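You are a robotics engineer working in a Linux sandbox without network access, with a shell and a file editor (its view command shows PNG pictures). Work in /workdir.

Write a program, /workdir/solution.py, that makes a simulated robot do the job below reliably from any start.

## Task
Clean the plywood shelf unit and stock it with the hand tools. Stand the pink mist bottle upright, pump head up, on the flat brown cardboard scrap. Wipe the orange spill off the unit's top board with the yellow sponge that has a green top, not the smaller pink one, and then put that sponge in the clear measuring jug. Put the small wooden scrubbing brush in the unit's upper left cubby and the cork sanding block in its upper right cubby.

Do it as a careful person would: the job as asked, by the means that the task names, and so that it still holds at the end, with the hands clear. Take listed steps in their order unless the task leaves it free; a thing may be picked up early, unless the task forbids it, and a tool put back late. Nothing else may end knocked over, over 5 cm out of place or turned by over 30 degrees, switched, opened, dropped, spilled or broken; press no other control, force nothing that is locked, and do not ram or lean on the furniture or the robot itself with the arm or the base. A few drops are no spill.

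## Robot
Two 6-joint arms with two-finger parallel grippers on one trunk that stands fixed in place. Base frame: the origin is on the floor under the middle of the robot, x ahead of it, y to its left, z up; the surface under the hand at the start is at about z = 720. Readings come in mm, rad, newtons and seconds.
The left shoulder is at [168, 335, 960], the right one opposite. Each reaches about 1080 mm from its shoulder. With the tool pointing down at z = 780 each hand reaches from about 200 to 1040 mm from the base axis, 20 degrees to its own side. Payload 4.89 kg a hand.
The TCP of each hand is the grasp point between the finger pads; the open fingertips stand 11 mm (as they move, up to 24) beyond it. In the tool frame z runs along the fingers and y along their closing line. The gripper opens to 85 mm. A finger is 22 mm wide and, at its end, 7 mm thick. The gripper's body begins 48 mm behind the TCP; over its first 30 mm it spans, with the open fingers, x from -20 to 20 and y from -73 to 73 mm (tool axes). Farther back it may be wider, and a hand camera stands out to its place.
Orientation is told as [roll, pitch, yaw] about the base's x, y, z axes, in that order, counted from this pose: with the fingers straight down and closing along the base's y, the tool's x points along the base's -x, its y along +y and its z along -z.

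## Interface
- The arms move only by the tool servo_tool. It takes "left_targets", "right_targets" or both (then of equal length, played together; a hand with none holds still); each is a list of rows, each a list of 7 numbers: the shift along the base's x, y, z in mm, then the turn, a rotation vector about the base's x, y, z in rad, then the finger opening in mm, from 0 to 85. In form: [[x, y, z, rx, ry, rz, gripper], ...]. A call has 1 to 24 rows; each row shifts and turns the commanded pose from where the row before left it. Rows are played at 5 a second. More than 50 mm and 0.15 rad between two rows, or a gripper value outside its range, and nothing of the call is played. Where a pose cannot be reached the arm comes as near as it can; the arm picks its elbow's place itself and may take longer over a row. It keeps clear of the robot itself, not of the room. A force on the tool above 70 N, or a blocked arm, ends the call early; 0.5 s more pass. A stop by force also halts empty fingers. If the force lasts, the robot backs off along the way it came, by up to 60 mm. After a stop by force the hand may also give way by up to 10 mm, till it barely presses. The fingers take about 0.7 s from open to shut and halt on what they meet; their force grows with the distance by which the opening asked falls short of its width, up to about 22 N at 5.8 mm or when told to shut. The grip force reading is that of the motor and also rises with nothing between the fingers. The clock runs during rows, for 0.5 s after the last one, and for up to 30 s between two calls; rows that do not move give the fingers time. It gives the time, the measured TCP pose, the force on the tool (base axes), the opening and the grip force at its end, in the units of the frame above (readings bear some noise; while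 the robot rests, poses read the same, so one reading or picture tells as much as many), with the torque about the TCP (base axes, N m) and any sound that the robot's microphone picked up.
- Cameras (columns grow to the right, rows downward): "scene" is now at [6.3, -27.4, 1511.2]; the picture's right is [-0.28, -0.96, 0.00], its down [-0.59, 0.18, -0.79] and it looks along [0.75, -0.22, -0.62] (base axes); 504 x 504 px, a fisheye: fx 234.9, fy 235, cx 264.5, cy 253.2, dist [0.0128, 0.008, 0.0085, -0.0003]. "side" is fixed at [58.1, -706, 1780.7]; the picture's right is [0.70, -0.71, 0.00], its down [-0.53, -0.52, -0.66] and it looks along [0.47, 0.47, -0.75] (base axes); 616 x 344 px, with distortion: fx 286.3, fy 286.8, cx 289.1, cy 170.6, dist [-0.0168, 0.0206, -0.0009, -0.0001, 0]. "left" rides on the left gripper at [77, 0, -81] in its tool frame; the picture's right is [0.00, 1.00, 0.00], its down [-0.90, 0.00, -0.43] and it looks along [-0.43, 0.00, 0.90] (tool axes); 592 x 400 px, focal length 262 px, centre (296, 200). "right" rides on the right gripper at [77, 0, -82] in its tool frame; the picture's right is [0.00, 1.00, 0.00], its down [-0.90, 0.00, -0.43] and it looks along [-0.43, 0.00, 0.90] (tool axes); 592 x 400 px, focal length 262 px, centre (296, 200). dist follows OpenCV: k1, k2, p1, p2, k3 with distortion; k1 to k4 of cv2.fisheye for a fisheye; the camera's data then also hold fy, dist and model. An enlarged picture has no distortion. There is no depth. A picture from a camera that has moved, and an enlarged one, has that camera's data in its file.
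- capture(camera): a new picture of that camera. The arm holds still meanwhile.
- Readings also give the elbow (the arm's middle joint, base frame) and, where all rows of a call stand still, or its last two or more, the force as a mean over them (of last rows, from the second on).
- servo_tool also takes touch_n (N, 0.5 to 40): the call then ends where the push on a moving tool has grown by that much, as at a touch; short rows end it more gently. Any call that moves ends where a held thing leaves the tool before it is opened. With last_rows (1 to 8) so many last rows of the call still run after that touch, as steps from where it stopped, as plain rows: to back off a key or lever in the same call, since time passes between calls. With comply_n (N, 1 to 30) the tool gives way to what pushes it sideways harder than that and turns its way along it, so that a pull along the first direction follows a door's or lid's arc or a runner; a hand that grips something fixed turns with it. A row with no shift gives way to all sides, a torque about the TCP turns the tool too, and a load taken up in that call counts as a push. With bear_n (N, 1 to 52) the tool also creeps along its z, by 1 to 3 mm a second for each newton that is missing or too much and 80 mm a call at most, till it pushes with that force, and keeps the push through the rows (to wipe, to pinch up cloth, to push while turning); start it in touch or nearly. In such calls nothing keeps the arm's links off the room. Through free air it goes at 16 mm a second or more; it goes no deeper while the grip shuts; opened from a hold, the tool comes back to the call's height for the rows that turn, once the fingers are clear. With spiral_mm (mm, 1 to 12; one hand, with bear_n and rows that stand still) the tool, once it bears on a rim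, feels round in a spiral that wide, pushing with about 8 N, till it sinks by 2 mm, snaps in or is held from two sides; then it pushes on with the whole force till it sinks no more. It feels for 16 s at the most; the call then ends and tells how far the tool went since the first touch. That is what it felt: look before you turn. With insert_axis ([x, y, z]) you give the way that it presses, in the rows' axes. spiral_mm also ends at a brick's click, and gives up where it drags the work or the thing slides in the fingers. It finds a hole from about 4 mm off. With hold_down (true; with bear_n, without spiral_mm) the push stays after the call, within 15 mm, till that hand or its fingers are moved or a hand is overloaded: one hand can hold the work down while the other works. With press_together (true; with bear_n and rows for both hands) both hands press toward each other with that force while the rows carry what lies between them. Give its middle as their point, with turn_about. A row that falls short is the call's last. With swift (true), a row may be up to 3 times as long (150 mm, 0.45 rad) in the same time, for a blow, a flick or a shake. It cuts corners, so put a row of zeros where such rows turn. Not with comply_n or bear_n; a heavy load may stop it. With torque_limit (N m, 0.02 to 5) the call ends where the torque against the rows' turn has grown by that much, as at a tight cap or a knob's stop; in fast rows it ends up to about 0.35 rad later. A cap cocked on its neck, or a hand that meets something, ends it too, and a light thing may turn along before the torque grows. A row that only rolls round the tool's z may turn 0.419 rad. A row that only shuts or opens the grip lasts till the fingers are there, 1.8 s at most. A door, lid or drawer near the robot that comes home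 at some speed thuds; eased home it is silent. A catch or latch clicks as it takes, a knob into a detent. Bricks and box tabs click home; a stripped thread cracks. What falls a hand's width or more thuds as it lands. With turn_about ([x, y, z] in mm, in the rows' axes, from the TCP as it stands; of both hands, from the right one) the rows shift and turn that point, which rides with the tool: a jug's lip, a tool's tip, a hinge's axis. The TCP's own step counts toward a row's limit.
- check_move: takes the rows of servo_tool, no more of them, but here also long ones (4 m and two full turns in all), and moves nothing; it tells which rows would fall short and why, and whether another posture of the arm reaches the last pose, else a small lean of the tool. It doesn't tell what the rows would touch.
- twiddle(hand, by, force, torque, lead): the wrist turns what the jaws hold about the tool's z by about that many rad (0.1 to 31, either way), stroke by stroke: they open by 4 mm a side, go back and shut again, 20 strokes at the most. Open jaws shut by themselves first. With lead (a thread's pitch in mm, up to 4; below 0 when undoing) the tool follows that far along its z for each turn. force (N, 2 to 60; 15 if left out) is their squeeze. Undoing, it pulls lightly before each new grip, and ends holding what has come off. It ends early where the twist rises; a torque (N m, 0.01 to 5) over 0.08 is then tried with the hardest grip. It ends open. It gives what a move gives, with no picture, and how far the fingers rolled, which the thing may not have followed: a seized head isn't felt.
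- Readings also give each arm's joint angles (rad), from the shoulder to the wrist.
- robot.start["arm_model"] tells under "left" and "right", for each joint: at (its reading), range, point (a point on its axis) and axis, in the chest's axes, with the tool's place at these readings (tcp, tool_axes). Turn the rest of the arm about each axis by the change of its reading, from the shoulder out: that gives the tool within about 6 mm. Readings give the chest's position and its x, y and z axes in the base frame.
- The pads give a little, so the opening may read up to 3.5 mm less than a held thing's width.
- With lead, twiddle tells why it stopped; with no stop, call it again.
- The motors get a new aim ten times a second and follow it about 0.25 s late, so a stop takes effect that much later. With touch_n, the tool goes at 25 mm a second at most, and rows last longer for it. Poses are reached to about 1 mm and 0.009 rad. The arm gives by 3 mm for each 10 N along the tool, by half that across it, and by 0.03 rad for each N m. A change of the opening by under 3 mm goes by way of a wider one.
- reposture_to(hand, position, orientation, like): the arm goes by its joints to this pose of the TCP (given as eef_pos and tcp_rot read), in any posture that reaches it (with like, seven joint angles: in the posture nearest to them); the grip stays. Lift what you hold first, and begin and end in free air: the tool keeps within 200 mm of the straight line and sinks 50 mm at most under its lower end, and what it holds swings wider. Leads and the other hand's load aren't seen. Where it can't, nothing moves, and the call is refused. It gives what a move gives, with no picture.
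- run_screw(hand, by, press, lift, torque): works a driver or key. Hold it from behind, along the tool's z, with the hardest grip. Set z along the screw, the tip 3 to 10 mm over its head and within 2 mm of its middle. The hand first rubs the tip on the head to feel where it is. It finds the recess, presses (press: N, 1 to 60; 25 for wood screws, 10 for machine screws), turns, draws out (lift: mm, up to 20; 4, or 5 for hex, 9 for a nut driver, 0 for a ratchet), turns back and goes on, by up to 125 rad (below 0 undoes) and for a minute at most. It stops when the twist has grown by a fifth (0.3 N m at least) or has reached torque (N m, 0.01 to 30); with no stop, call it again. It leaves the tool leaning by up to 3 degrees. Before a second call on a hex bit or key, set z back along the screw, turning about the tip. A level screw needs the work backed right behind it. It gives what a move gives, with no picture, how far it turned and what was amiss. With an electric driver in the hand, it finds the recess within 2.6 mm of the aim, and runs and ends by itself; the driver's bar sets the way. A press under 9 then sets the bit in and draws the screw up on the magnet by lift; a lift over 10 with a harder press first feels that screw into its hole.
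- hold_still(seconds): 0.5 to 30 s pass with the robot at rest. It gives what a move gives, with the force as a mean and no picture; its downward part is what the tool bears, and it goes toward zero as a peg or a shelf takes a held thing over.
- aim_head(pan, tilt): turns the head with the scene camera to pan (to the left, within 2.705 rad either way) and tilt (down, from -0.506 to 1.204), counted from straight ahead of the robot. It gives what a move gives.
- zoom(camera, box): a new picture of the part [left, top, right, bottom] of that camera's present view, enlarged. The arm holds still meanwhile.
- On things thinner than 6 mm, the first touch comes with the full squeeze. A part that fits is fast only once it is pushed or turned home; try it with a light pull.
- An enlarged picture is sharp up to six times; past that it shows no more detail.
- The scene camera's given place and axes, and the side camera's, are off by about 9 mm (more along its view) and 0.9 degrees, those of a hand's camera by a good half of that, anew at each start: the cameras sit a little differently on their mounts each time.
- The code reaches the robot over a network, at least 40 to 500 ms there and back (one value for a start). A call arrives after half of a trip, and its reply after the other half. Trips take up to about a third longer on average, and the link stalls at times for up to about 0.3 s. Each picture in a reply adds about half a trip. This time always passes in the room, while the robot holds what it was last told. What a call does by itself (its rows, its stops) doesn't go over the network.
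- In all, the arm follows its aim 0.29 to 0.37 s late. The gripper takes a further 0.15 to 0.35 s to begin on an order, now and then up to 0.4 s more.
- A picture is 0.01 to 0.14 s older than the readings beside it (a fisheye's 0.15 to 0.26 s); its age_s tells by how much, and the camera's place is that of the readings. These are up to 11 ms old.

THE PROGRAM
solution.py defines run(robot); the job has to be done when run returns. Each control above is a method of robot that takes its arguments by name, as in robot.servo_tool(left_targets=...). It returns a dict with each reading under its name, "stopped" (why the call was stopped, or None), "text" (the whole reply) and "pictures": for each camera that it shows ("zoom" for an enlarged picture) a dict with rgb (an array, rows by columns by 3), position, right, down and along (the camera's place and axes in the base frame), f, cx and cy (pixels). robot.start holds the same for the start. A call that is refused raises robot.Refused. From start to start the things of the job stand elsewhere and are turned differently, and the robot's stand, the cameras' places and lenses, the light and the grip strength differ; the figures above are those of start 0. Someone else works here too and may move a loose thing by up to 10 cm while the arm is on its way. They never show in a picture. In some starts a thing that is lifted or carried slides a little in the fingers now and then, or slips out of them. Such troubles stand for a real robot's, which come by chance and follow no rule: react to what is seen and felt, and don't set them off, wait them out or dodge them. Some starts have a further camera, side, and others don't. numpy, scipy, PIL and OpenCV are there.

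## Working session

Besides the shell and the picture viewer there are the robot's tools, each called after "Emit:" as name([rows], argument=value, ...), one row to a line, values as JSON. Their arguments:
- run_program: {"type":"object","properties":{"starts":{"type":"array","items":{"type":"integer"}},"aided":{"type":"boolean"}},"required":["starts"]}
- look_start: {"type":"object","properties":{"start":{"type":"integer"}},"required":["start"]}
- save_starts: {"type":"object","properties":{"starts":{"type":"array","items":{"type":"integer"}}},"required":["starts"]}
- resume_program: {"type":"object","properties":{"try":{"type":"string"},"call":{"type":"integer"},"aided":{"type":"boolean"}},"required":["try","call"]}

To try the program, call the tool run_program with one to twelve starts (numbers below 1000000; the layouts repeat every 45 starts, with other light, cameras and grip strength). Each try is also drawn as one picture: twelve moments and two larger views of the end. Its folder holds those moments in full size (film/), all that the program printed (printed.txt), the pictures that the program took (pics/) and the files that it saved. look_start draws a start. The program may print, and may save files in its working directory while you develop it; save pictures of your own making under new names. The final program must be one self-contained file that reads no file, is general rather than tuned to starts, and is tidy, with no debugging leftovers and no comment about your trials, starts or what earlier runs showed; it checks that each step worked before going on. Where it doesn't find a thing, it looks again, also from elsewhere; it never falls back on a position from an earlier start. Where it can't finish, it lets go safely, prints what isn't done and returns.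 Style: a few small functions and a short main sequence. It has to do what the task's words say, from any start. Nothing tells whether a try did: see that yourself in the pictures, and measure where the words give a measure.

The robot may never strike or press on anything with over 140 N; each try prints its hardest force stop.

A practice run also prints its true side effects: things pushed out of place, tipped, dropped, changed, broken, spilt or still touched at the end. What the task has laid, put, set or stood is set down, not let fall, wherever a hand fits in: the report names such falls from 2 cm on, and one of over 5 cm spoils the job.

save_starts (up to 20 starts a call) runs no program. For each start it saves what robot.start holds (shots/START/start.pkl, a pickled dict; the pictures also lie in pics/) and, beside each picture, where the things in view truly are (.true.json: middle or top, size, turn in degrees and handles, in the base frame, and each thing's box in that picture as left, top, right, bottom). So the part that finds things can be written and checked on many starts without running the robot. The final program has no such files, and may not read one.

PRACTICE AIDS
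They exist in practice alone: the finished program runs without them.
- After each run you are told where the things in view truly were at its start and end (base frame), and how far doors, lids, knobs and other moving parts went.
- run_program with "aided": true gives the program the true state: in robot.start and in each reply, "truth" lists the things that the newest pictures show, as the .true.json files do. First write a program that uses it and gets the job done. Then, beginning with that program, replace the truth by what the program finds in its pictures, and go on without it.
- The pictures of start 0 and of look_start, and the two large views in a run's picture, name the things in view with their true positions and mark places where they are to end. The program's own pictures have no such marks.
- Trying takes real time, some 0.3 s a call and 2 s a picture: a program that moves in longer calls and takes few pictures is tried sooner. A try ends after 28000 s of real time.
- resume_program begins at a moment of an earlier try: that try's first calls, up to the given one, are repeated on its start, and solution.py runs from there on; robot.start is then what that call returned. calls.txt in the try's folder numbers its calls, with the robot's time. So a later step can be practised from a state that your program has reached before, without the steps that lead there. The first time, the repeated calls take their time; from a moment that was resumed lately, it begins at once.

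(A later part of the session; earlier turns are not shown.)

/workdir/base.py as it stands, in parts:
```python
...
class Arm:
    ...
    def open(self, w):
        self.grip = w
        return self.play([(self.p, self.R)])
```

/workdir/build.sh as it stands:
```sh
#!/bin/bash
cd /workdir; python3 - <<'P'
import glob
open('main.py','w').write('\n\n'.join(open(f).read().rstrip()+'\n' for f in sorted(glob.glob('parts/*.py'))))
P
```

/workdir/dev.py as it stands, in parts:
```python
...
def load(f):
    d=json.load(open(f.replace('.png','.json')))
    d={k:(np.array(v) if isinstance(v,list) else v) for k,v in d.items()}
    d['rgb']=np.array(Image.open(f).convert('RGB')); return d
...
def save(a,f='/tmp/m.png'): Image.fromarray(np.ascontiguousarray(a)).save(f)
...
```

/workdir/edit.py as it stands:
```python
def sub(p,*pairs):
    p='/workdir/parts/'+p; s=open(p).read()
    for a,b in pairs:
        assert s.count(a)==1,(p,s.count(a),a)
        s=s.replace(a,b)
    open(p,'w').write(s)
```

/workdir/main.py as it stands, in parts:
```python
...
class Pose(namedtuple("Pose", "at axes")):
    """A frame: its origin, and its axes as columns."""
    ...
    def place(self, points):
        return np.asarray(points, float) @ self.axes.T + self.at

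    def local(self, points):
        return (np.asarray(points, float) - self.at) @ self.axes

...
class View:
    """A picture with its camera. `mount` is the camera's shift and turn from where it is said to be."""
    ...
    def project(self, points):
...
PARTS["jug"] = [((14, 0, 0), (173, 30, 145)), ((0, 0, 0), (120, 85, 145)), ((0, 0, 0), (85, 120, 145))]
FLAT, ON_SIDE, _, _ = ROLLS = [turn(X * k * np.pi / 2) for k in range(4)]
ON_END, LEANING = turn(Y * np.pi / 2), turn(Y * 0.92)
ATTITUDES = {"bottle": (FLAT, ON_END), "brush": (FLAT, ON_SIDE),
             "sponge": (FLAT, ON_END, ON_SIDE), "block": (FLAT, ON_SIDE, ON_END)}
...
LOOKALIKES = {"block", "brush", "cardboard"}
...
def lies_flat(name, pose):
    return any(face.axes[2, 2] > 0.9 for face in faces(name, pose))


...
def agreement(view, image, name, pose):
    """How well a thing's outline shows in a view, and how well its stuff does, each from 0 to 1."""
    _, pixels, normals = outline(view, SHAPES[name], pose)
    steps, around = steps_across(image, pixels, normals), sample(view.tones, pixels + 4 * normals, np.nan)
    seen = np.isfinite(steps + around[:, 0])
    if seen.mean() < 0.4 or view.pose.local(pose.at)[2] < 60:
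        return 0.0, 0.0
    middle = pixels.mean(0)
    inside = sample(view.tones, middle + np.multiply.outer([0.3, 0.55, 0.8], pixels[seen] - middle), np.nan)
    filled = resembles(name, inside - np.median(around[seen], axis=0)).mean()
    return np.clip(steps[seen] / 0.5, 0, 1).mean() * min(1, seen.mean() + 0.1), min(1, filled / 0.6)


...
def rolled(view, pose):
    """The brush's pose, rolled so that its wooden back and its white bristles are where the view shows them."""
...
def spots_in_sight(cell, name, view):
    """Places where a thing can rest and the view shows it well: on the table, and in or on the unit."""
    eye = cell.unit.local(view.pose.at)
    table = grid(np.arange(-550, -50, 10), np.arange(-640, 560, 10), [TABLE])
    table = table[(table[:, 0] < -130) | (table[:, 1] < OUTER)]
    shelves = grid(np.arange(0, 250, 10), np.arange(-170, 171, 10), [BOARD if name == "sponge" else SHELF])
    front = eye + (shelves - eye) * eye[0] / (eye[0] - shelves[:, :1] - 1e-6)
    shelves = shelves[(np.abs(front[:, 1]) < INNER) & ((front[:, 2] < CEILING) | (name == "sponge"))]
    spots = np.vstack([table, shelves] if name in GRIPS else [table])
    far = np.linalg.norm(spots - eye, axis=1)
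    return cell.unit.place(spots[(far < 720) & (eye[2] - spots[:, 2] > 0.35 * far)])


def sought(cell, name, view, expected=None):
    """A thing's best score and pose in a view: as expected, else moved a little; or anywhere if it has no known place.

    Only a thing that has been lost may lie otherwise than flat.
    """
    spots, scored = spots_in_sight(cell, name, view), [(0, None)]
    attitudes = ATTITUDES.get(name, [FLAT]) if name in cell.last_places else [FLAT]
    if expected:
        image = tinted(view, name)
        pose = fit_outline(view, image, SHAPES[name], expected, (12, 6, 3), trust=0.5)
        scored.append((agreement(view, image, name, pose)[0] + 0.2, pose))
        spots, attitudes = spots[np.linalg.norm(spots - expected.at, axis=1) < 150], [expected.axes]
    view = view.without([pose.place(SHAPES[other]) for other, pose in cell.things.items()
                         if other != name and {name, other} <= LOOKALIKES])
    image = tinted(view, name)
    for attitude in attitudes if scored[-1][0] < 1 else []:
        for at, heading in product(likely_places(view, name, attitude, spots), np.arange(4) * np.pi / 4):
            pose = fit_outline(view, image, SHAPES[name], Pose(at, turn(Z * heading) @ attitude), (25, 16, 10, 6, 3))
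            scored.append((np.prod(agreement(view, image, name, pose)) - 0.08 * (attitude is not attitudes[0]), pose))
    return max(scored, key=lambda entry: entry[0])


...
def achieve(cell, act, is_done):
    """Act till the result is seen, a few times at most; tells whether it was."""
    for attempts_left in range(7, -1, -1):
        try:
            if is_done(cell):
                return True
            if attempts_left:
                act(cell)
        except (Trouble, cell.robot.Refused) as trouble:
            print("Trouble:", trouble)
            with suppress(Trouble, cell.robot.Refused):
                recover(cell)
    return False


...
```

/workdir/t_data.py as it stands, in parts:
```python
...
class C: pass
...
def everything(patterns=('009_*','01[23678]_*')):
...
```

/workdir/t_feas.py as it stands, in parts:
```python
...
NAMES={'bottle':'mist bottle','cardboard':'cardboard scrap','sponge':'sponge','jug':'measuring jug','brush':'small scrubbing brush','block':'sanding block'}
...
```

View /tmp/m.png

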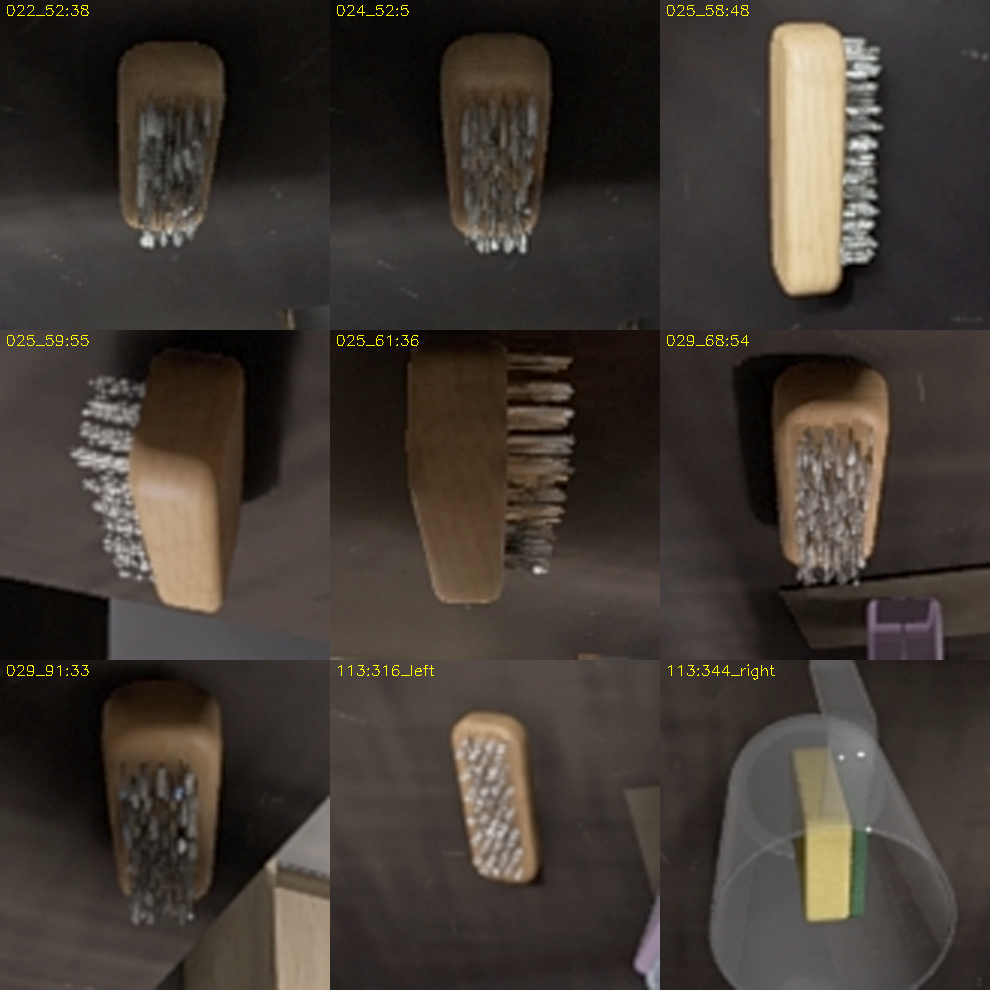

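```bash
cd /workdir; cat parts/10_view.py; cat t_data.py | head -50; nproc; free -g | head -2
```

```text
# ---------------------------------------------------------------- pictures

# A pixel's tones: how pale it is, how much more red than green, and how much more green than blue.
# They are taken on a logarithmic scale, stretched toward white, where cameras wash colours out.
TONES = np.float32([[1 / 3, 1, 0], [1 / 3, -1, 1], [1 / 3, 0, -1]])


class View:
    """A picture with its camera. `mount` is the camera's shift and turn from where it is said to be."""

    def __init__(self, picture, mount):
        self.picture, self.mount = picture, mount
        self.rgb = picture["rgb"].astype(np.float32)
        self.grey = self.rgb.mean(2)
        smooth = blurred(self.rgb, 0.8)
        self.tones = np.log((smooth + 12) / (340 - smooth)) @ TONES
        axes = np.column_stack([picture[k] for k in ("right", "down", "along")])
        self.given = Pose(np.array(picture["position"], float), axes)

    @property
    def pose(self):
        return self.given.then(Pose(self.mount[:3], turn(self.mount[3:])))

    def project(self, points):
        x, y, z = np.moveaxis(self.pose.local(points), -1, 0)
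        lens = self.picture
        if lens.get("model") == "fisheye":
            off = np.hypot(x, y) + 1e-9
            angle = np.arctan2(off, z)
            scale = angle * np.polyval([*lens["dist"][::-1], 1], angle ** 2) / off
        else:
            scale = 1 / np.maximum(z, 1e-3)
        return np.stack([lens["cx"] - 0.5 + lens["f"] * x * scale,
                         lens["cy"] - 0.5 + lens.get("fy", lens["f"]) * y * scale], -1)

    def hide(self, balls):
        """Blank the tones of the pixels that these balls cover."""
        depths = self.pose.local(balls[:, :3])[:, 2]
        for pixel, depth, radius in zip(self.project(balls[:, :3]), depths, balls[:, 3]):
            if depth > 30:
                size = int(self.picture["f"] * (radius + 4) / depth)
                cv2.circle(self.tones, (int(pixel[0]), int(pixel[1])), size, (np.nan,) * 3, -1)

    def without(self, shapes):
        """A copy in which the tones are blanked within the outline of each set of points."""
        view = copy(self)
        view.tones = self.tones.copy()
        for points in shapes:
            if self.pose.local(points)[:, 2].min() > 30:
                cv2.fillConvexPoly(view.tones, cv2.convexHull(self.project(points).astype(np.int32)), (np.nan,) * 3)
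        return view


def sample(image, pixels, outside=0.0):
    """The image's values at an array of pixels of any shape."""
    flat = np.clip(pixels, -9, 9999).reshape(-1, 2).astype(np.float32)
    padded = np.pad(flat, ((0, 1024 - len(flat) % 1024), (0, 0))).reshape(-1, 1024, 2)
    values = cv2.remap(image, padded, None, cv2.INTER_LINEAR, borderValue=(outside,) * 4)
    return values.reshape(-1, *image.shape[2:])[:len(flat)].reshape(pixels.shape[:-1] + image.shape[2:])


def usual(tones, axis):
    """The median of the tones that aren't blanked."""
    return np.ma.median(np.ma.masked_invalid(tones), axis=axis).filled(0)


def blurred(image, sigma):
    return cv2.GaussianBlur(image, (0, 0), sigma)
"""all recorded views with true poses, cached"""
from data import *
import os
class C: pass
ARMS=Cell(R(0)).arms
def hand_of(x):
    v=x['view']
    if 'arms' in x:
        j,p,o=x['arms'][x['cam']=='right']; tool=Pose(*p); balls=hand_balls(int(round(o)))
        if x['held']: balls=np.vstack([balls,laden(x['held'][0],Pose(*x['held'][1]))[len(balls):]])
    else:
        ax=np.array([[0,1,0],[-.9,0,-.43],[-.43,0,.9]]).T; tool=v.given.then(Pose(CAMERA,ax).inverse()); balls=hand_balls(85)
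    return tool,balls
def everything(patterns=('009_*','01[23678]_*')):
    out=[]
    for pat in patterns:
        for x in records(pat):
            if not x['asked']: continue
            x.setdefault('held',None)
            tool,balls=hand_of(x); x['view'].hide(placed(tool,balls)); x['tool']=tool
            if 'arms' in x:
                for a,(j,_,_) in zip(ARMS,x['arms']): x['view'].hide(np.vstack([a.frames(j)[1][:12],a.foot]))
            T=x.get('alltruth') or x['truth']; x['poses']={}
            for k,n in NAMES.items():
                t=T.get(n)
                if t and not (x['held'] and x['held'][0]==k):
                    if k!='bottle' and t.get('tilt',0)>20: continue
                    if k=='sponge' and t['centre'][2]>745: continue
                    if k=='bottle' and 10<t['tilt']<80: continue
                    x['poses'][k]=tpose(k,t)
            c=C(); c.unit=x['unit']; c.things={}; x['cell']=c
            x['survey']=x['asked'][0][1] is None
            out.append(x)
    return out
def err(name,p,q):
    if name=='jug': return np.linalg.norm(p.at-q.at)
    if name=='bottle' and stands(p)!=stands(q): return 99
    return min(apart(q,f) for f in faces('brush' if name=='cardboard' else name,p))
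2
               total        used        free      shared  buff/cache   available
Mem:               3           0           3           0           0           3
```

```bash
cd /workdir; cat > t_lostbrush.py <<'E'
"""every recorded view: search for a lost brush; report wrong finds and near misses"""
from t_data import *
import sys, time, collections
S=collections.Counter(); t0=time.time(); n=0
class K(Cell):
    def __init__(s,x): s.unit=x['unit']; s.things={}; s.last_places={}; s.x=x
    def holds(s,name): return bool(s.x['held']) and s.x['held'][0]==name
for pat in sys.argv[1:]:
  for d in sorted(glob.glob('runs/'+pat)):
    for x in everything([d[5:]]):
        if x['held']: continue
        c=K(x); P=x['poses']; n+=1
        T=(x.get('alltruth') or x['truth']).get(NAMES['brush'])
        c.things={o:Pose(*p) for o,p in x['things'].items() if o!='brush'}; c.last_places={'brush':0}
        s,p=sought(c,'brush',x['view'])
        if p is None: continue
        e=np.linalg.norm(p.at-T['centre']) if T else 999
        if s>=0.76:
            S['ok' if e<20 else 'bad']+=1
            if e<20 and 'brush' in P: S['flat' if lies_flat('brush',rolled(x['view'],p)) else 'wrongroll']+=1
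        if s>0.62 and e>=20: print(x['id'],'s%.2f e%.0f'%(s,e),p.axes[2].round(1),c.unit.local(p.at).round(),flush=True)
print(sorted(S.items()),n,'%.2fs/view'%((time.time()-t0)/n))
E
(OMP_NUM_THREADS=1 timeout 560 python -W ignore t_lostbrush.py '034_*' > /tmp/before.txt 2>&1); cat /tmp/before.txt
```

```text
034/101:28 s0.70 e810 [0. 0. 1.] [-241. -668.  737.]
034/101:44 s0.67 e857 [0. 0. 1.] [-233. -670.  737.]
034/102:24 s0.89 e755 [0. 0. 1.] [-222. -667.  737.]
034/102:40 s0.96 e851 [0. 0. 1.] [-226. -667.  737.]
034/105:53 s0.69 e756 [0. 1. 0.] [-451. -409.  738.]
034/106:24 s0.68 e737 [0. 1. 0.] [-237. -672.  738.]
034/106:40 s0.68 e808 [0. 1. 0.] [-462. -469.  738.]
034/108:6 s0.64 e593 [0. 0. 1.] [ 190. -188.  966.]
034/110:44 s0.65 e654 [0. 1. 0.] [-450. -236.  738.]
034/99:24 s0.98 e821 [0. 0. 1.] [-228. -669.  737.]
034/99:45 s0.98 e852 [0. 0. 1.] [-228. -669.  737.]
[('bad', 4), ('flat', 134), ('ok', 137)] 319 0.13s/view
```

```bash
cd /workdir; cat > /tmp/s.py <<'E'
import sys; sys.path.insert(0,'/workdir')
from t_data import *
from PIL import Image
want={'034/102:40':(-226,-667,737),'034/99:24':(-228,-669,737),'034/105:53':(-451,-409,738),'034/106:40':(-462,-469,738)}
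tiles=[]
for d in ('034_start102','034_start99','034_start105','034_start106'):
    for x in everything([d]):
        if x['id'] in want:
            im=x['view'].rgb.astype(np.uint8).copy(); px=x['view'].project(x['unit'].place(want[x['id']]))
            cv2.circle(im,tuple(int(a) for a in px),28,(255,0,0),1); cv2.putText(im,x['id'],(5,15),0,0.5,(255,255,0)); tiles.append(im)
            T=x.get('alltruth') or x['truth']
            print(x['id'],[(k,x['unit'].local(t['centre']).round().tolist(),t.get('size')) for k,t in T.items() if 'centre' in t and x['unit'].local(t['centre'])[1]<-380])
Image.fromarray(np.vstack([np.hstack(tiles[i:i+2]) for i in (0,2)])).save('/tmp/m.png')
E
OMP_NUM_THREADS=1 python -W ignore /tmp/s.py
```

```text
034/102:40 [('sponge', [-456.0, -540.0, 773.0], None), ('measuring jug', [-455.0, -539.0, 792.0], [173.0, 120.0, 145.0]), ('polishing cloth', [-97.0, -476.0, 721.0], None), ('tin of wax', [-248.0, -666.0, 740.0], [90.0, 90.0, 40.0]), ('spray cleaner trigger', [-78.0, -687.0, 900.0], None), ('spray cleaner', [-73.0, -717.0, 832.0], [99.0, 52.0, 225.0]), ('waxing sponge', [-253.0, -776.0, 735.0], None), ('lid', [-259.0, -986.0, 864.0], [48.0, 48.0, 43.0]), ('body butter jar', [-259.0, -876.0, 745.0], [64.0, 64.0, 49.0]), ('comb', [-168.0, -777.0, 722.0], [175.0, 40.0, 4.0])]
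034/99:24 [('sponge', [-473.0, -492.0, 771.0], None), ('measuring jug', [-476.0, -505.0, 792.0], [173.0, 120.0, 145.0]), ('polishing cloth', [-100.0, -476.0, 721.0], None), ('tin of wax', [-250.0, -666.0, 740.0], [90.0, 90.0, 40.0]), ('waxing sponge', [-256.0, -776.0, 735.0], None), ('spray cleaner trigger', [-80.0, -687.0, 900.0], None), ('comb', [-171.0, -776.0, 722.0], [175.0, 40.0, 4.0]), ('lid', [-261.0, -876.0, 768.0], [72.0, 72.0, 10.0]), ('body butter jar', [-261.0, -876.0, 745.0], [64.0, 64.0, 49.0])]
034/105:53 [('sponge', [-466.0, -412.0, 771.0], None), ('measuring jug', [-478.0, -425.0, 792.0], [173.0, 120.0, 145.0]), ('polishing cloth', [-99.0, -476.0, 721.0], None), ('spray cleaner trigger', [-80.0, -687.0, 900.0], None), ('tin of wax', [-250.0, -666.0, 740.0], [90.0, 90.0, 40.0]), ('waxing sponge', [-256.0, -777.0, 735.0], None)]
034/106:40 [('sponge', [-476.0, -472.0, 771.0], None), ('measuring jug', [-483.0, -487.0, 792.0], [173.0, 120.0, 145.0]), ('polishing cloth', [-96.0, -476.0, 721.0], None), ('spray cleaner trigger', [-77.0, -687.0, 900.0], None), ('tin of wax', [-246.0, -667.0, 740.0], [90.0, 90.0, 40.0]), ('waxing sponge', [-251.0, -777.0, 735.0], None), ('comb', [-166.0, -777.0, 722.0], [175.0, 40.0, 4.0])]
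```

View /tmp/m.png

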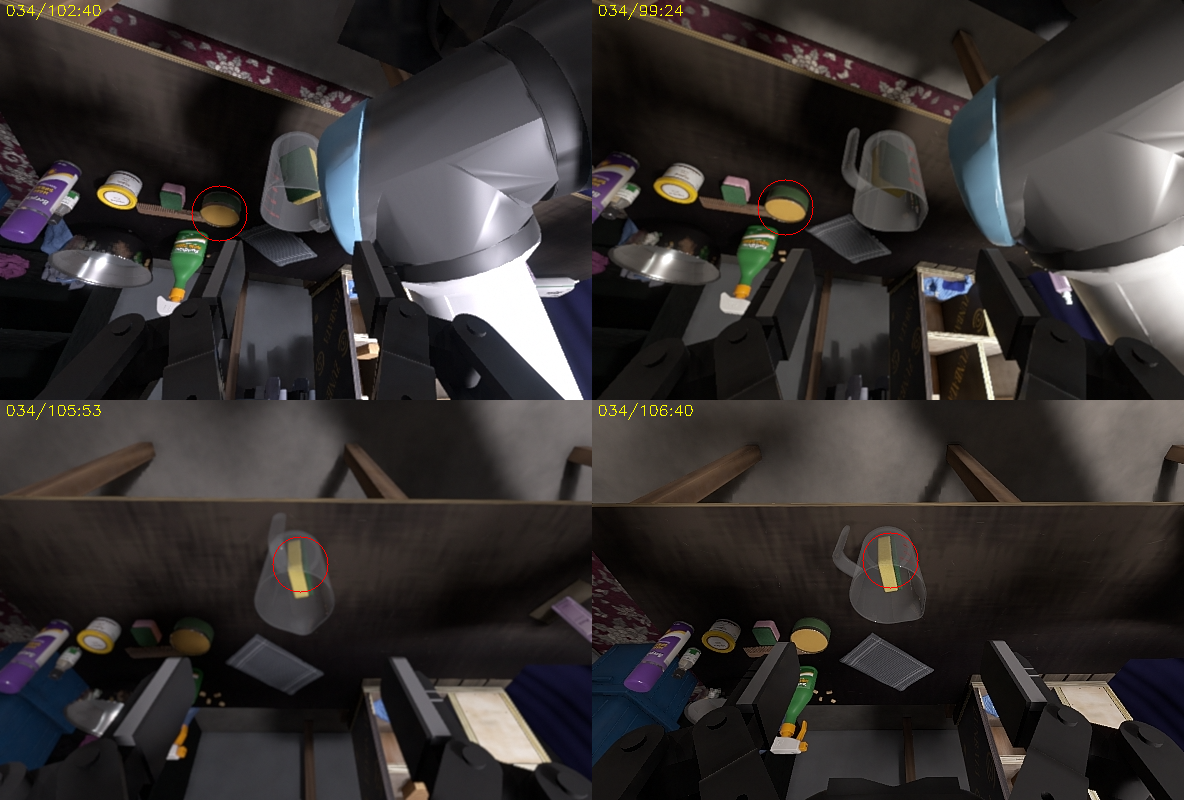

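```bash
cd /workdir; cat > /tmp/s.py <<'E'
import sys; sys.path.insert(0,'/workdir')
from data import *
import glob, collections
R_=collections.defaultdict(list)
for d in sorted(glob.glob('runs/02[2-9]_*')+glob.glob('runs/034_*')):
    try: r=pickle.load(open(d+'/rec.pkl','rb'))
    except FileNotFoundError: continue
    U=Pose(*r['unit'])
    for x in r['rec']:
        for k,t in (x.get('alltruth') or x['truth']).items():
            if 'centre' in t and t['centre'][2]<830 and not (x.get('held') and NAMES[x['held'][0]]==k): R_[k].append(U.local(t['centre']))
for k,v in R_.items(): v=np.array(v); print(k.ljust(28),v.min(0).round(),v.max(0).round())
E
OMP_NUM_THREADS=1 python -W ignore /tmp/s.py; sed -n 1,80p parts/50_cell.py
```

```text
cardboard scrap              [-511.   94.  722.] [-147.  428.  722.]
sponge                       [-533. -566.  736.] [-189.  140.  822.]
measuring jug                [-505. -556.  792.] [-213. -230.  792.]
small scrubbing brush        [-529. -186.  737.] [-106.  228.  738.]
sanding block                [-505. -244.  735.] [-50.  95. 751.]
plywood drawer               [119. 123. 777.] [123. 126. 777.]
striped rag                  [ 63. -66. 755.] [ 68. -64. 755.]
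mist bottle                  [-510. -136.  737.] [-43. 431. 778.]
mist button                  [-427.  -55.  736.] [-15. 498. 741.]
pump head                    [-510. -122.  737.] [-38. 441. 792.]
polishing cloth              [-102. -477.  721.] [ -96. -475.  721.]
pack of baby wipes           [-166.  562.  746.] [-160.  564.  746.]
tin of wax                   [-253. -667.  740.] [-246. -665.  740.]
waxing sponge                [-259. -777.  735.] [-251. -775.  735.]
comb                         [-173. -778.  722.] [-166. -776.  722.]
body butter jar              [-264. -877.  745.] [-259. -876.  745.]
lid                          [-264. -877.  768.] [-259. -876.  768.]
wood chip                    [  44. -669.  722.] [  48. -668.  722.]
# ---------------------------------------------------------------- the work cell: what is known, and safe travel

CRUISE = TABLE + 150


class Cell:
    """The robot and what it has seen so far."""

    def __init__(self, robot):
        self.robot = robot
        self.arms = [Arm(robot, "left"), Arm(robot, "right")]
        self.mounts = {camera: np.zeros(6) for camera in ("scene", "left", "right")}
        self.unit, self.unit_views, self.spill = None, [], None
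        self.things, self.last_places, self.before_fall = {}, {}, {}
        self.random = np.random.default_rng(0)

    def look(self, camera):
        view = View(self.robot.capture(camera=camera)["pictures"][camera], self.mounts[camera])
        for arm in self.arms:
            view.hide(placed(arm.pose, arm.balls() if arm.held else hand_balls(round(arm.opening))))
            view.hide(np.vstack([arm.frames(arm.joints)[1][:12], arm.foot]))
        return view

    def enlarge(self, camera, view, points):
        """An enlarged picture of that part of the camera's present view which holds the points."""
        pixels, (height, width) = view.project(points), view.grey.shape
        corners = np.clip([pixels.min(0) - 8, pixels.max(0) + 8], 0, [width - 1, height - 1])
        reply = self.robot.zoom(camera=camera, box=[int(value) for value in corners.ravel()])
        return View(reply["pictures"]["zoom"], self.mounts[camera])

    def boxes_of(self, names):
        return [(pose.then(Pose(np.array(at, float), FLAT)), np.array(size) / 2)
                for name, pose in self.things.items() if name in names for at, size in PARTS[name]]

    def obstacles(self, but=()):
        unit = [(self.unit.then(Pose(np.add(low, high) / 2, FLAT)), np.subtract(high, low) / 2)
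                for low, high in UNIT_BOXES]
        return unit + self.boxes_of(set(SIZES) - set(but)) + TRUNK

    def lose(self, name, pose):
        """Forget where a thing is, but for the place under its last pose."""
        self.things.pop(name, None)
        x, y, z = self.unit.local(pose.at)
        self.last_places[name] = x, y, TABLE if x < 0 or abs(y) > OUTER else SHELF if z < CEILING else BOARD

    def in_jug(self, pose):
        return "jug" in self.things and np.linalg.norm(pose.at - self.things["jug"].at) < 60

    def holder(self):
        return next((arm for arm in self.arms if arm.held), None)

    def holds(self, name):
        return any(arm.held and arm.held[0] == name for arm in self.arms)

    def arms_for(self, at):
        return sorted(self.arms, key=lambda arm: np.linalg.norm(at - arm.base))

    def other(self, arm):
        return self.arms[arm is self.arms[0]]

    def clearance(self, arm, joints, balls, boxes, floor=TABLE - SUNK):
        """The least gap between the room and an arm whose tool is filled by `balls`; links keep more distance."""
        tool, links = arm.frames(joints)
        hand = placed(tool, balls)
        bulk = np.vstack([hand[hand[:, 3] > 12], links[12:]])
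        if (links[-2, :3] - arm.base) @ level(arm.side * joints[0]) < 130:
            return -np.inf
        own = min(ball_gap(bulk[:-8], links[5:12]) - 30, ball_gap(bulk, np.vstack([links[:5], arm.foot])) - 34)
        return min(3 * own, gaps(hand, boxes).min(), (hand[:, 2] - hand[:, 3]).min() - floor,
                   gaps(links, boxes).min() - 12, (links[5:, 2] - links[5:, 3]).min() - max(floor, TABLE + 45),
                   ball_gap(np.vstack([bulk, links[:12]]), self.other(arm).resting_balls) - 30)

    def room_along(self, arm, poses, balls, boxes, step=30):
        """The least clearance on the straight way through the poses; -inf if the arm can't follow it."""
        least, last = np.inf, None
        for pose in poses[:1] + [pose for a, b in zip(poses, poses[1:]) for pose in between(a, b, step)]:
            joints = arm.solve(pose)
            if joints is None or last is not None and np.abs(joints - last).max() > 0.6:
                return -np.inf
            least, last = min(least, self.clearance(arm, joints, balls, boxes)), joints
```

```bash
cd /workdir; cat > /tmp/e.py <<'E'
from edit import sub
sub('30_things.py',('"brush": (FLAT, ON_SIDE),','"brush": (FLAT, ON_SIDE, ON_BACK),'),
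    ('FLAT, ON_SIDE, _, _ = ROLLS','FLAT, ON_SIDE, ON_BACK, _ = ROLLS'))
sub('35_finding.py',('''    return np.clip(steps[seen] / 0.5, 0, 1).mean() * min(1, seen.mean() + 0.1), min(1, filled / 0.6)
''','''    enough = 0.35 if name == "brush" and not lies_flat(name, pose) else 0.6  # bristles hide some of the wood
    return np.clip(steps[seen] / 0.5, 0, 1).mean() * min(1, seen.mean() + 0.1), min(1, filled / enough)
'''))
sub('60_seeing.py',('np.arange(-640, 560, 10)','np.arange(-550 if name in LOOKALIKES else -640, 560, 10)'),
 ('''                         if other != name and {name, other} <= LOOKALIKES])''',
  '''                         if name in LOOKALIKES and other in (LOOKALIKES | {"sponge"}) - {name}])'''))
sub('90_job.py',('range(7, -1, -1)','range(12, -1, -1)'),('a few times at most','a dozen times at most'))
E
PYTHONPATH=. python /tmp/e.py; ./build.sh; diff main.py solution.py; (OMP_NUM_THREADS=1 timeout 560 python -W ignore t_lostbrush.py '034_*' ) & (OMP_NUM_THREADS=1 python -W ignore t_up.py | tail -9); wait
```

```text
273c273
< FLAT, ON_SIDE, ON_BACK, _ = ROLLS = [turn(X * k * np.pi / 2) for k in range(4)]
---
> FLAT, ON_SIDE, _, _ = ROLLS = [turn(X * k * np.pi / 2) for k in range(4)]
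275c275
< ATTITUDES = {"bottle": (FLAT, ON_END), "brush": (FLAT, ON_SIDE, ON_BACK),
---
> ATTITUDES = {"bottle": (FLAT, ON_END), "brush": (FLAT, ON_SIDE),
399,400c399
<     enough = 0.35 if name == "brush" and not lies_flat(name, pose) else 0.6  # bristles hide some of the wood
<     return np.clip(steps[seen] / 0.5, 0, 1).mean() * min(1, seen.mean() + 0.1), min(1, filled / enough)
---
>     return np.clip(steps[seen] / 0.5, 0, 1).mean() * min(1, seen.mean() + 0.1), min(1, filled / 0.6)
854c853
<     table = grid(np.arange(-550, -50, 10), np.arange(-550 if name in LOOKALIKES else -640, 560, 10), [TABLE])
---
>     table = grid(np.arange(-550, -50, 10), np.arange(-640, 560, 10), [TABLE])
877c876
<                          if name in LOOKALIKES and other in (LOOKALIKES | {"sponge"}) - {name}])
---
>                          if other != name and {name, other} <= LOOKALIKES])
1472,1473c1471,1472
<     """Act till the result is seen, a dozen times at most; tells whether it was."""
<     for attempts_left in range(12, -1, -1):
---
>     """Act till the result is seen, a few times at most; tells whether it was."""
>     for attempts_left in range(7, -1, -1):
113:288_left 180 s0.81 e0.89 f1.00 errnan [490. 249. 737.]
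113:292_left 180 s0.90 e0.90 f1.00 errnan [477. 240. 737.]
113:305_left 180 s0.82 e0.90 f1.00 errnan [437. 205. 737.]
113:310_right 180 s0.80 e0.88 f1.00 errnan [427. 212. 737.]
113:316_left 180 s0.54 e0.67 f0.92 errnan [445. 208. 737.]
113:319_left 180 s0.78 e0.86 f1.00 errnan [430. 209. 738.]
113:327_left 180 s0.92 e1.00 f1.00 errnan [434. 206. 737.]
113:344_right 180 s0.65 e0.73 f1.00 errnan [ 734. -120.  737.]
upside-down 45 / 77  side 18 / 28
034/108:6 s0.64 e593 [0. 0. 1.] [ 190. -188.  966.]
[('flat', 134), ('ok', 137)] 319 0.18s/view
```

```bash
cd /workdir; (OMP_NUM_THREADS=1 timeout 570 python -W ignore t_replay.py known '034_*' '029_*' > /tmp/k.txt 2>&1) & (OMP_NUM_THREADS=1 timeout 570 python -W ignore t_replay.py fresh '034_*' '029_*' '028_*' > /tmp/f.txt 2>&1); wait; tail -n 15 /tmp/k.txt /tmp/f.txt
```

```text
==> /tmp/k.txt <==
known 034/102:22 brush e175 s0.85 1.00 [-272.  120.  737.]
known 029/74:14 bottle e107 s0.95 1.00 [-151.  147.  738.]
known 029/74:15 bottle e105 s0.94 1.00 [-152.  146.  738.]
known 029/74:16 bottle e103 s1.00 1.00 [-155.  146.  738.]
known 029/90:23 bottle e27 s1.00 1.00 [-363.  420.  738.]
known 029/90:24 bottle e30 s0.98 1.00 [-368.  417.  738.]
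known 029/90:25 bottle e28 s0.98 1.00 [-366.  420.  738.]
[(('known', 'block', 'ok'), 838), (('known', 'bottle', 'bad'), 6), (('known', 'bottle', 'ok'), 846), (('known', 'brush', 'bad'), 1), (('known', 'brush', 'ok'), 822), (('known', 'cardboard', 'ok'), 882), (('known', 'jug', 'ok'), 882), (('known', 'sponge', 'ok'), 335)] 882 0.18s/view

==> /tmp/f.txt <==
[(('fresh', 'block', 'ok'), 31), (('fresh', 'bottle', 'ok'), 32), (('fresh', 'brush', 'ok'), 32), (('fresh', 'cardboard', 'ok'), 32), (('fresh', 'jug', 'ok'), 3), (('fresh', 'sponge', 'ok'), 25)] 1165 0.08s/view
```

```bash
cd /workdir; (OMP_NUM_THREADS=1 timeout 570 python -W ignore t_replay.py lost '034_*' > /tmp/k.txt 2>&1) & (OMP_NUM_THREADS=1 timeout 570 python -W ignore t_replay.py lost '029_*' > /tmp/f.txt 2>&1); wait; tail -n 25 /tmp/k.txt /tmp/f.txt
```

```text
==> /tmp/k.txt <==
lost 034/101:15 bottle e14 s0.84 1.00 [-362.  402.  770.]
lost 034/101:43 bottle e15 s0.86 1.00 [-361.  402.  770.]
lost 034/103:33 jug e18 s0.79 1.00 [-218. -213.  792.]
lost 034/105:17 bottle e24 s0.85 1.00 [-345.  167.  770.]
lost 034/105:33 bottle e21 s0.88 1.00 [-343.  177.  770.]
lost 034/105:36 bottle e24 s0.90 1.00 [-338.  176.  770.]
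lost 034/105:40 bottle e21 s0.90 1.00 [-344.  167.  770.]
lost 034/105:47 bottle e26 s0.87 1.00 [-343.  180.  770.]
lost 034/107:28 bottle e18 s0.92 1.00 [-261.   97.  770.]
lost 034/107:49 bottle e17 s0.93 1.00 [-260.   97.  770.]
lost 034/108:18 bottle e99 s0.76 1.00 [-215.  333.  738.]
lost 034/110:25 bottle e16 s0.93 1.00 [-270.  333.  770.]
lost 034/110:27 bottle e16 s0.92 1.00 [-269.  333.  770.]
lost 034/110:28 bottle e99 s0.83 1.00 [-237.  343.  738.]
lost 034/110:33 bottle e29 s0.93 1.00 [-267.  334.  770.]
[(('lost', 'block', 'ok'), 140), (('lost', 'bottle', 'bad'), 14), (('lost', 'bottle', 'ok'), 87), (('lost', 'brush', 'ok'), 141), (('lost', 'cardboard', 'ok'), 45), (('lost', 'jug', 'bad'), 1), (('lost', 'jug', 'ok'), 50), (('lost', 'sponge', 'ok'), 63)] 395 0.75s/view

==> /tmp/f.txt <==
lost 029/68:39 bottle e44 s0.96 1.00 [-351.  131.  770.]
lost 029/68:53 bottle e33 s0.92 1.00 [-358.  136.  770.]
lost 029/68:54 bottle e56 s0.93 1.00 [-358.  153.  770.]
lost 029/68:64 bottle e24 s0.85 1.00 [-358.  126.  770.]
lost 029/68:73 bottle e17 s0.90 1.00 [-357.  128.  770.]
lost 029/68:82 bottle e16 s0.90 1.00 [-356.  127.  770.]
lost 029/68:86 bottle e23 s0.92 1.00 [-358.  127.  770.]
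lost 029/70:33 bottle e99 s0.79 1.00 [-522.  435.  738.]
lost 029/73:33 bottle e45 s0.88 1.00 [-160.  200.  770.]
lost 029/73:47 bottle e99 s0.80 1.00 [-125.  197.  738.]
lost 029/74:14 bottle e107 s0.95 1.00 [-151.  147.  738.]
lost 029/74:15 bottle e105 s0.94 1.00 [-152.  146.  738.]
lost 029/74:16 bottle e103 s1.00 1.00 [-155.  146.  738.]
lost 029/74:19 bottle e141 s0.94 1.00 [-191.   -3.  738.]
lost 029/74:20 bottle e142 s1.00 1.00 [-190.   -4.  738.]
lost 029/90:16 bottle e132 s0.87 1.00 [-136.   73.  738.]
lost 029/90:23 bottle e27 s1.00 1.00 [-363.  420.  738.]
lost 029/90:24 bottle e30 s0.98 1.00 [-368.  417.  738.]
lost 029/90:25 bottle e28 s0.98 1.00 [-366.  420.  738.]
lost 029/91:30 bottle e99 s0.77 1.00 [-238.  179.  738.]
lost 029/92:5 block e92 s0.90 1.00 [-488.  -24.  751.]
lost 029/92:17 bottle e16 s1.00 1.00 [-174.  296.  770.]
lost 029/93:18 bottle e15 s0.84 1.00 [-375.  351.  770.]
lost 029/93:30 bottle e17 s0.85 1.00 [-364.  350.  770.]
[(('lost', 'block', 'bad'), 1), (('lost', 'block', 'ok'), 187), (('lost', 'bottle', 'bad'), 27), (('lost', 'bottle', 'ok'), 94), (('lost', 'brush', 'ok'), 183), (('lost', 'cardboard', 'ok'), 37), (('lost', 'jug', 'ok'), 51), (('lost', 'sponge', 'ok'), 80)] 487 0.78s/view
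```

```bash
cd /workdir; cat > /tmp/s.py <<'E'
import sys; sys.path.insert(0,'/workdir')
from t_data import *
import main, good_036
from PIL import Image
for x in everything(['034_start102']):
    if x['id']=='034/102:22':
        T=x.get('alltruth') or x['truth']
        print('held',x['held'] and x['held'][0],'truth now', x['truth'].get(NAMES['brush'],{}).get('centre'), 'poses',x['unit'].local(x['poses']['brush'].at).round())
        for M in (main,good_036):
            c=C(); c.unit=x['unit']; c.things=dict(x['poses']); c.last_places={}
            v=M.View(x['view'].picture,x['view'].mount); v.tones=x['view'].tones
            s,p=M.sought(c,'brush',v,x['poses']['brush']); print(M.__name__,round(s,2),x['unit'].local(p.at).round())
        im=x['view'].rgb.astype(np.uint8).copy()
        for q,col in ((x['poses']['brush'].at,(0,255,0)),(p.at,(255,0,0))):
            cv2.circle(im,tuple(int(a) for a in x['view'].project(q)),20,col,1)
        Image.fromarray(im).save('/tmp/m.png')
E
OMP_NUM_THREADS=1 python -W ignore /tmp/s.py
```

```text
held sponge truth now [577.0, 122.0, 737.0] poses [-274.   86.  737.]
main 1.12 [-274.   86.  737.]
good_036 1.12 [-274.   86.  737.]
```

View /tmp/m.png

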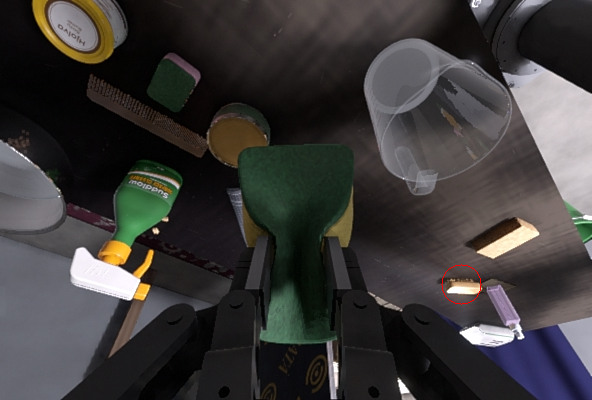

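```bash
cd /workdir; ./build.sh; cp main.py solution.py; python -m pyflakes solution.py 2>/dev/null; awk 'length>120' solution.py | wc -l
```

```text
0
```

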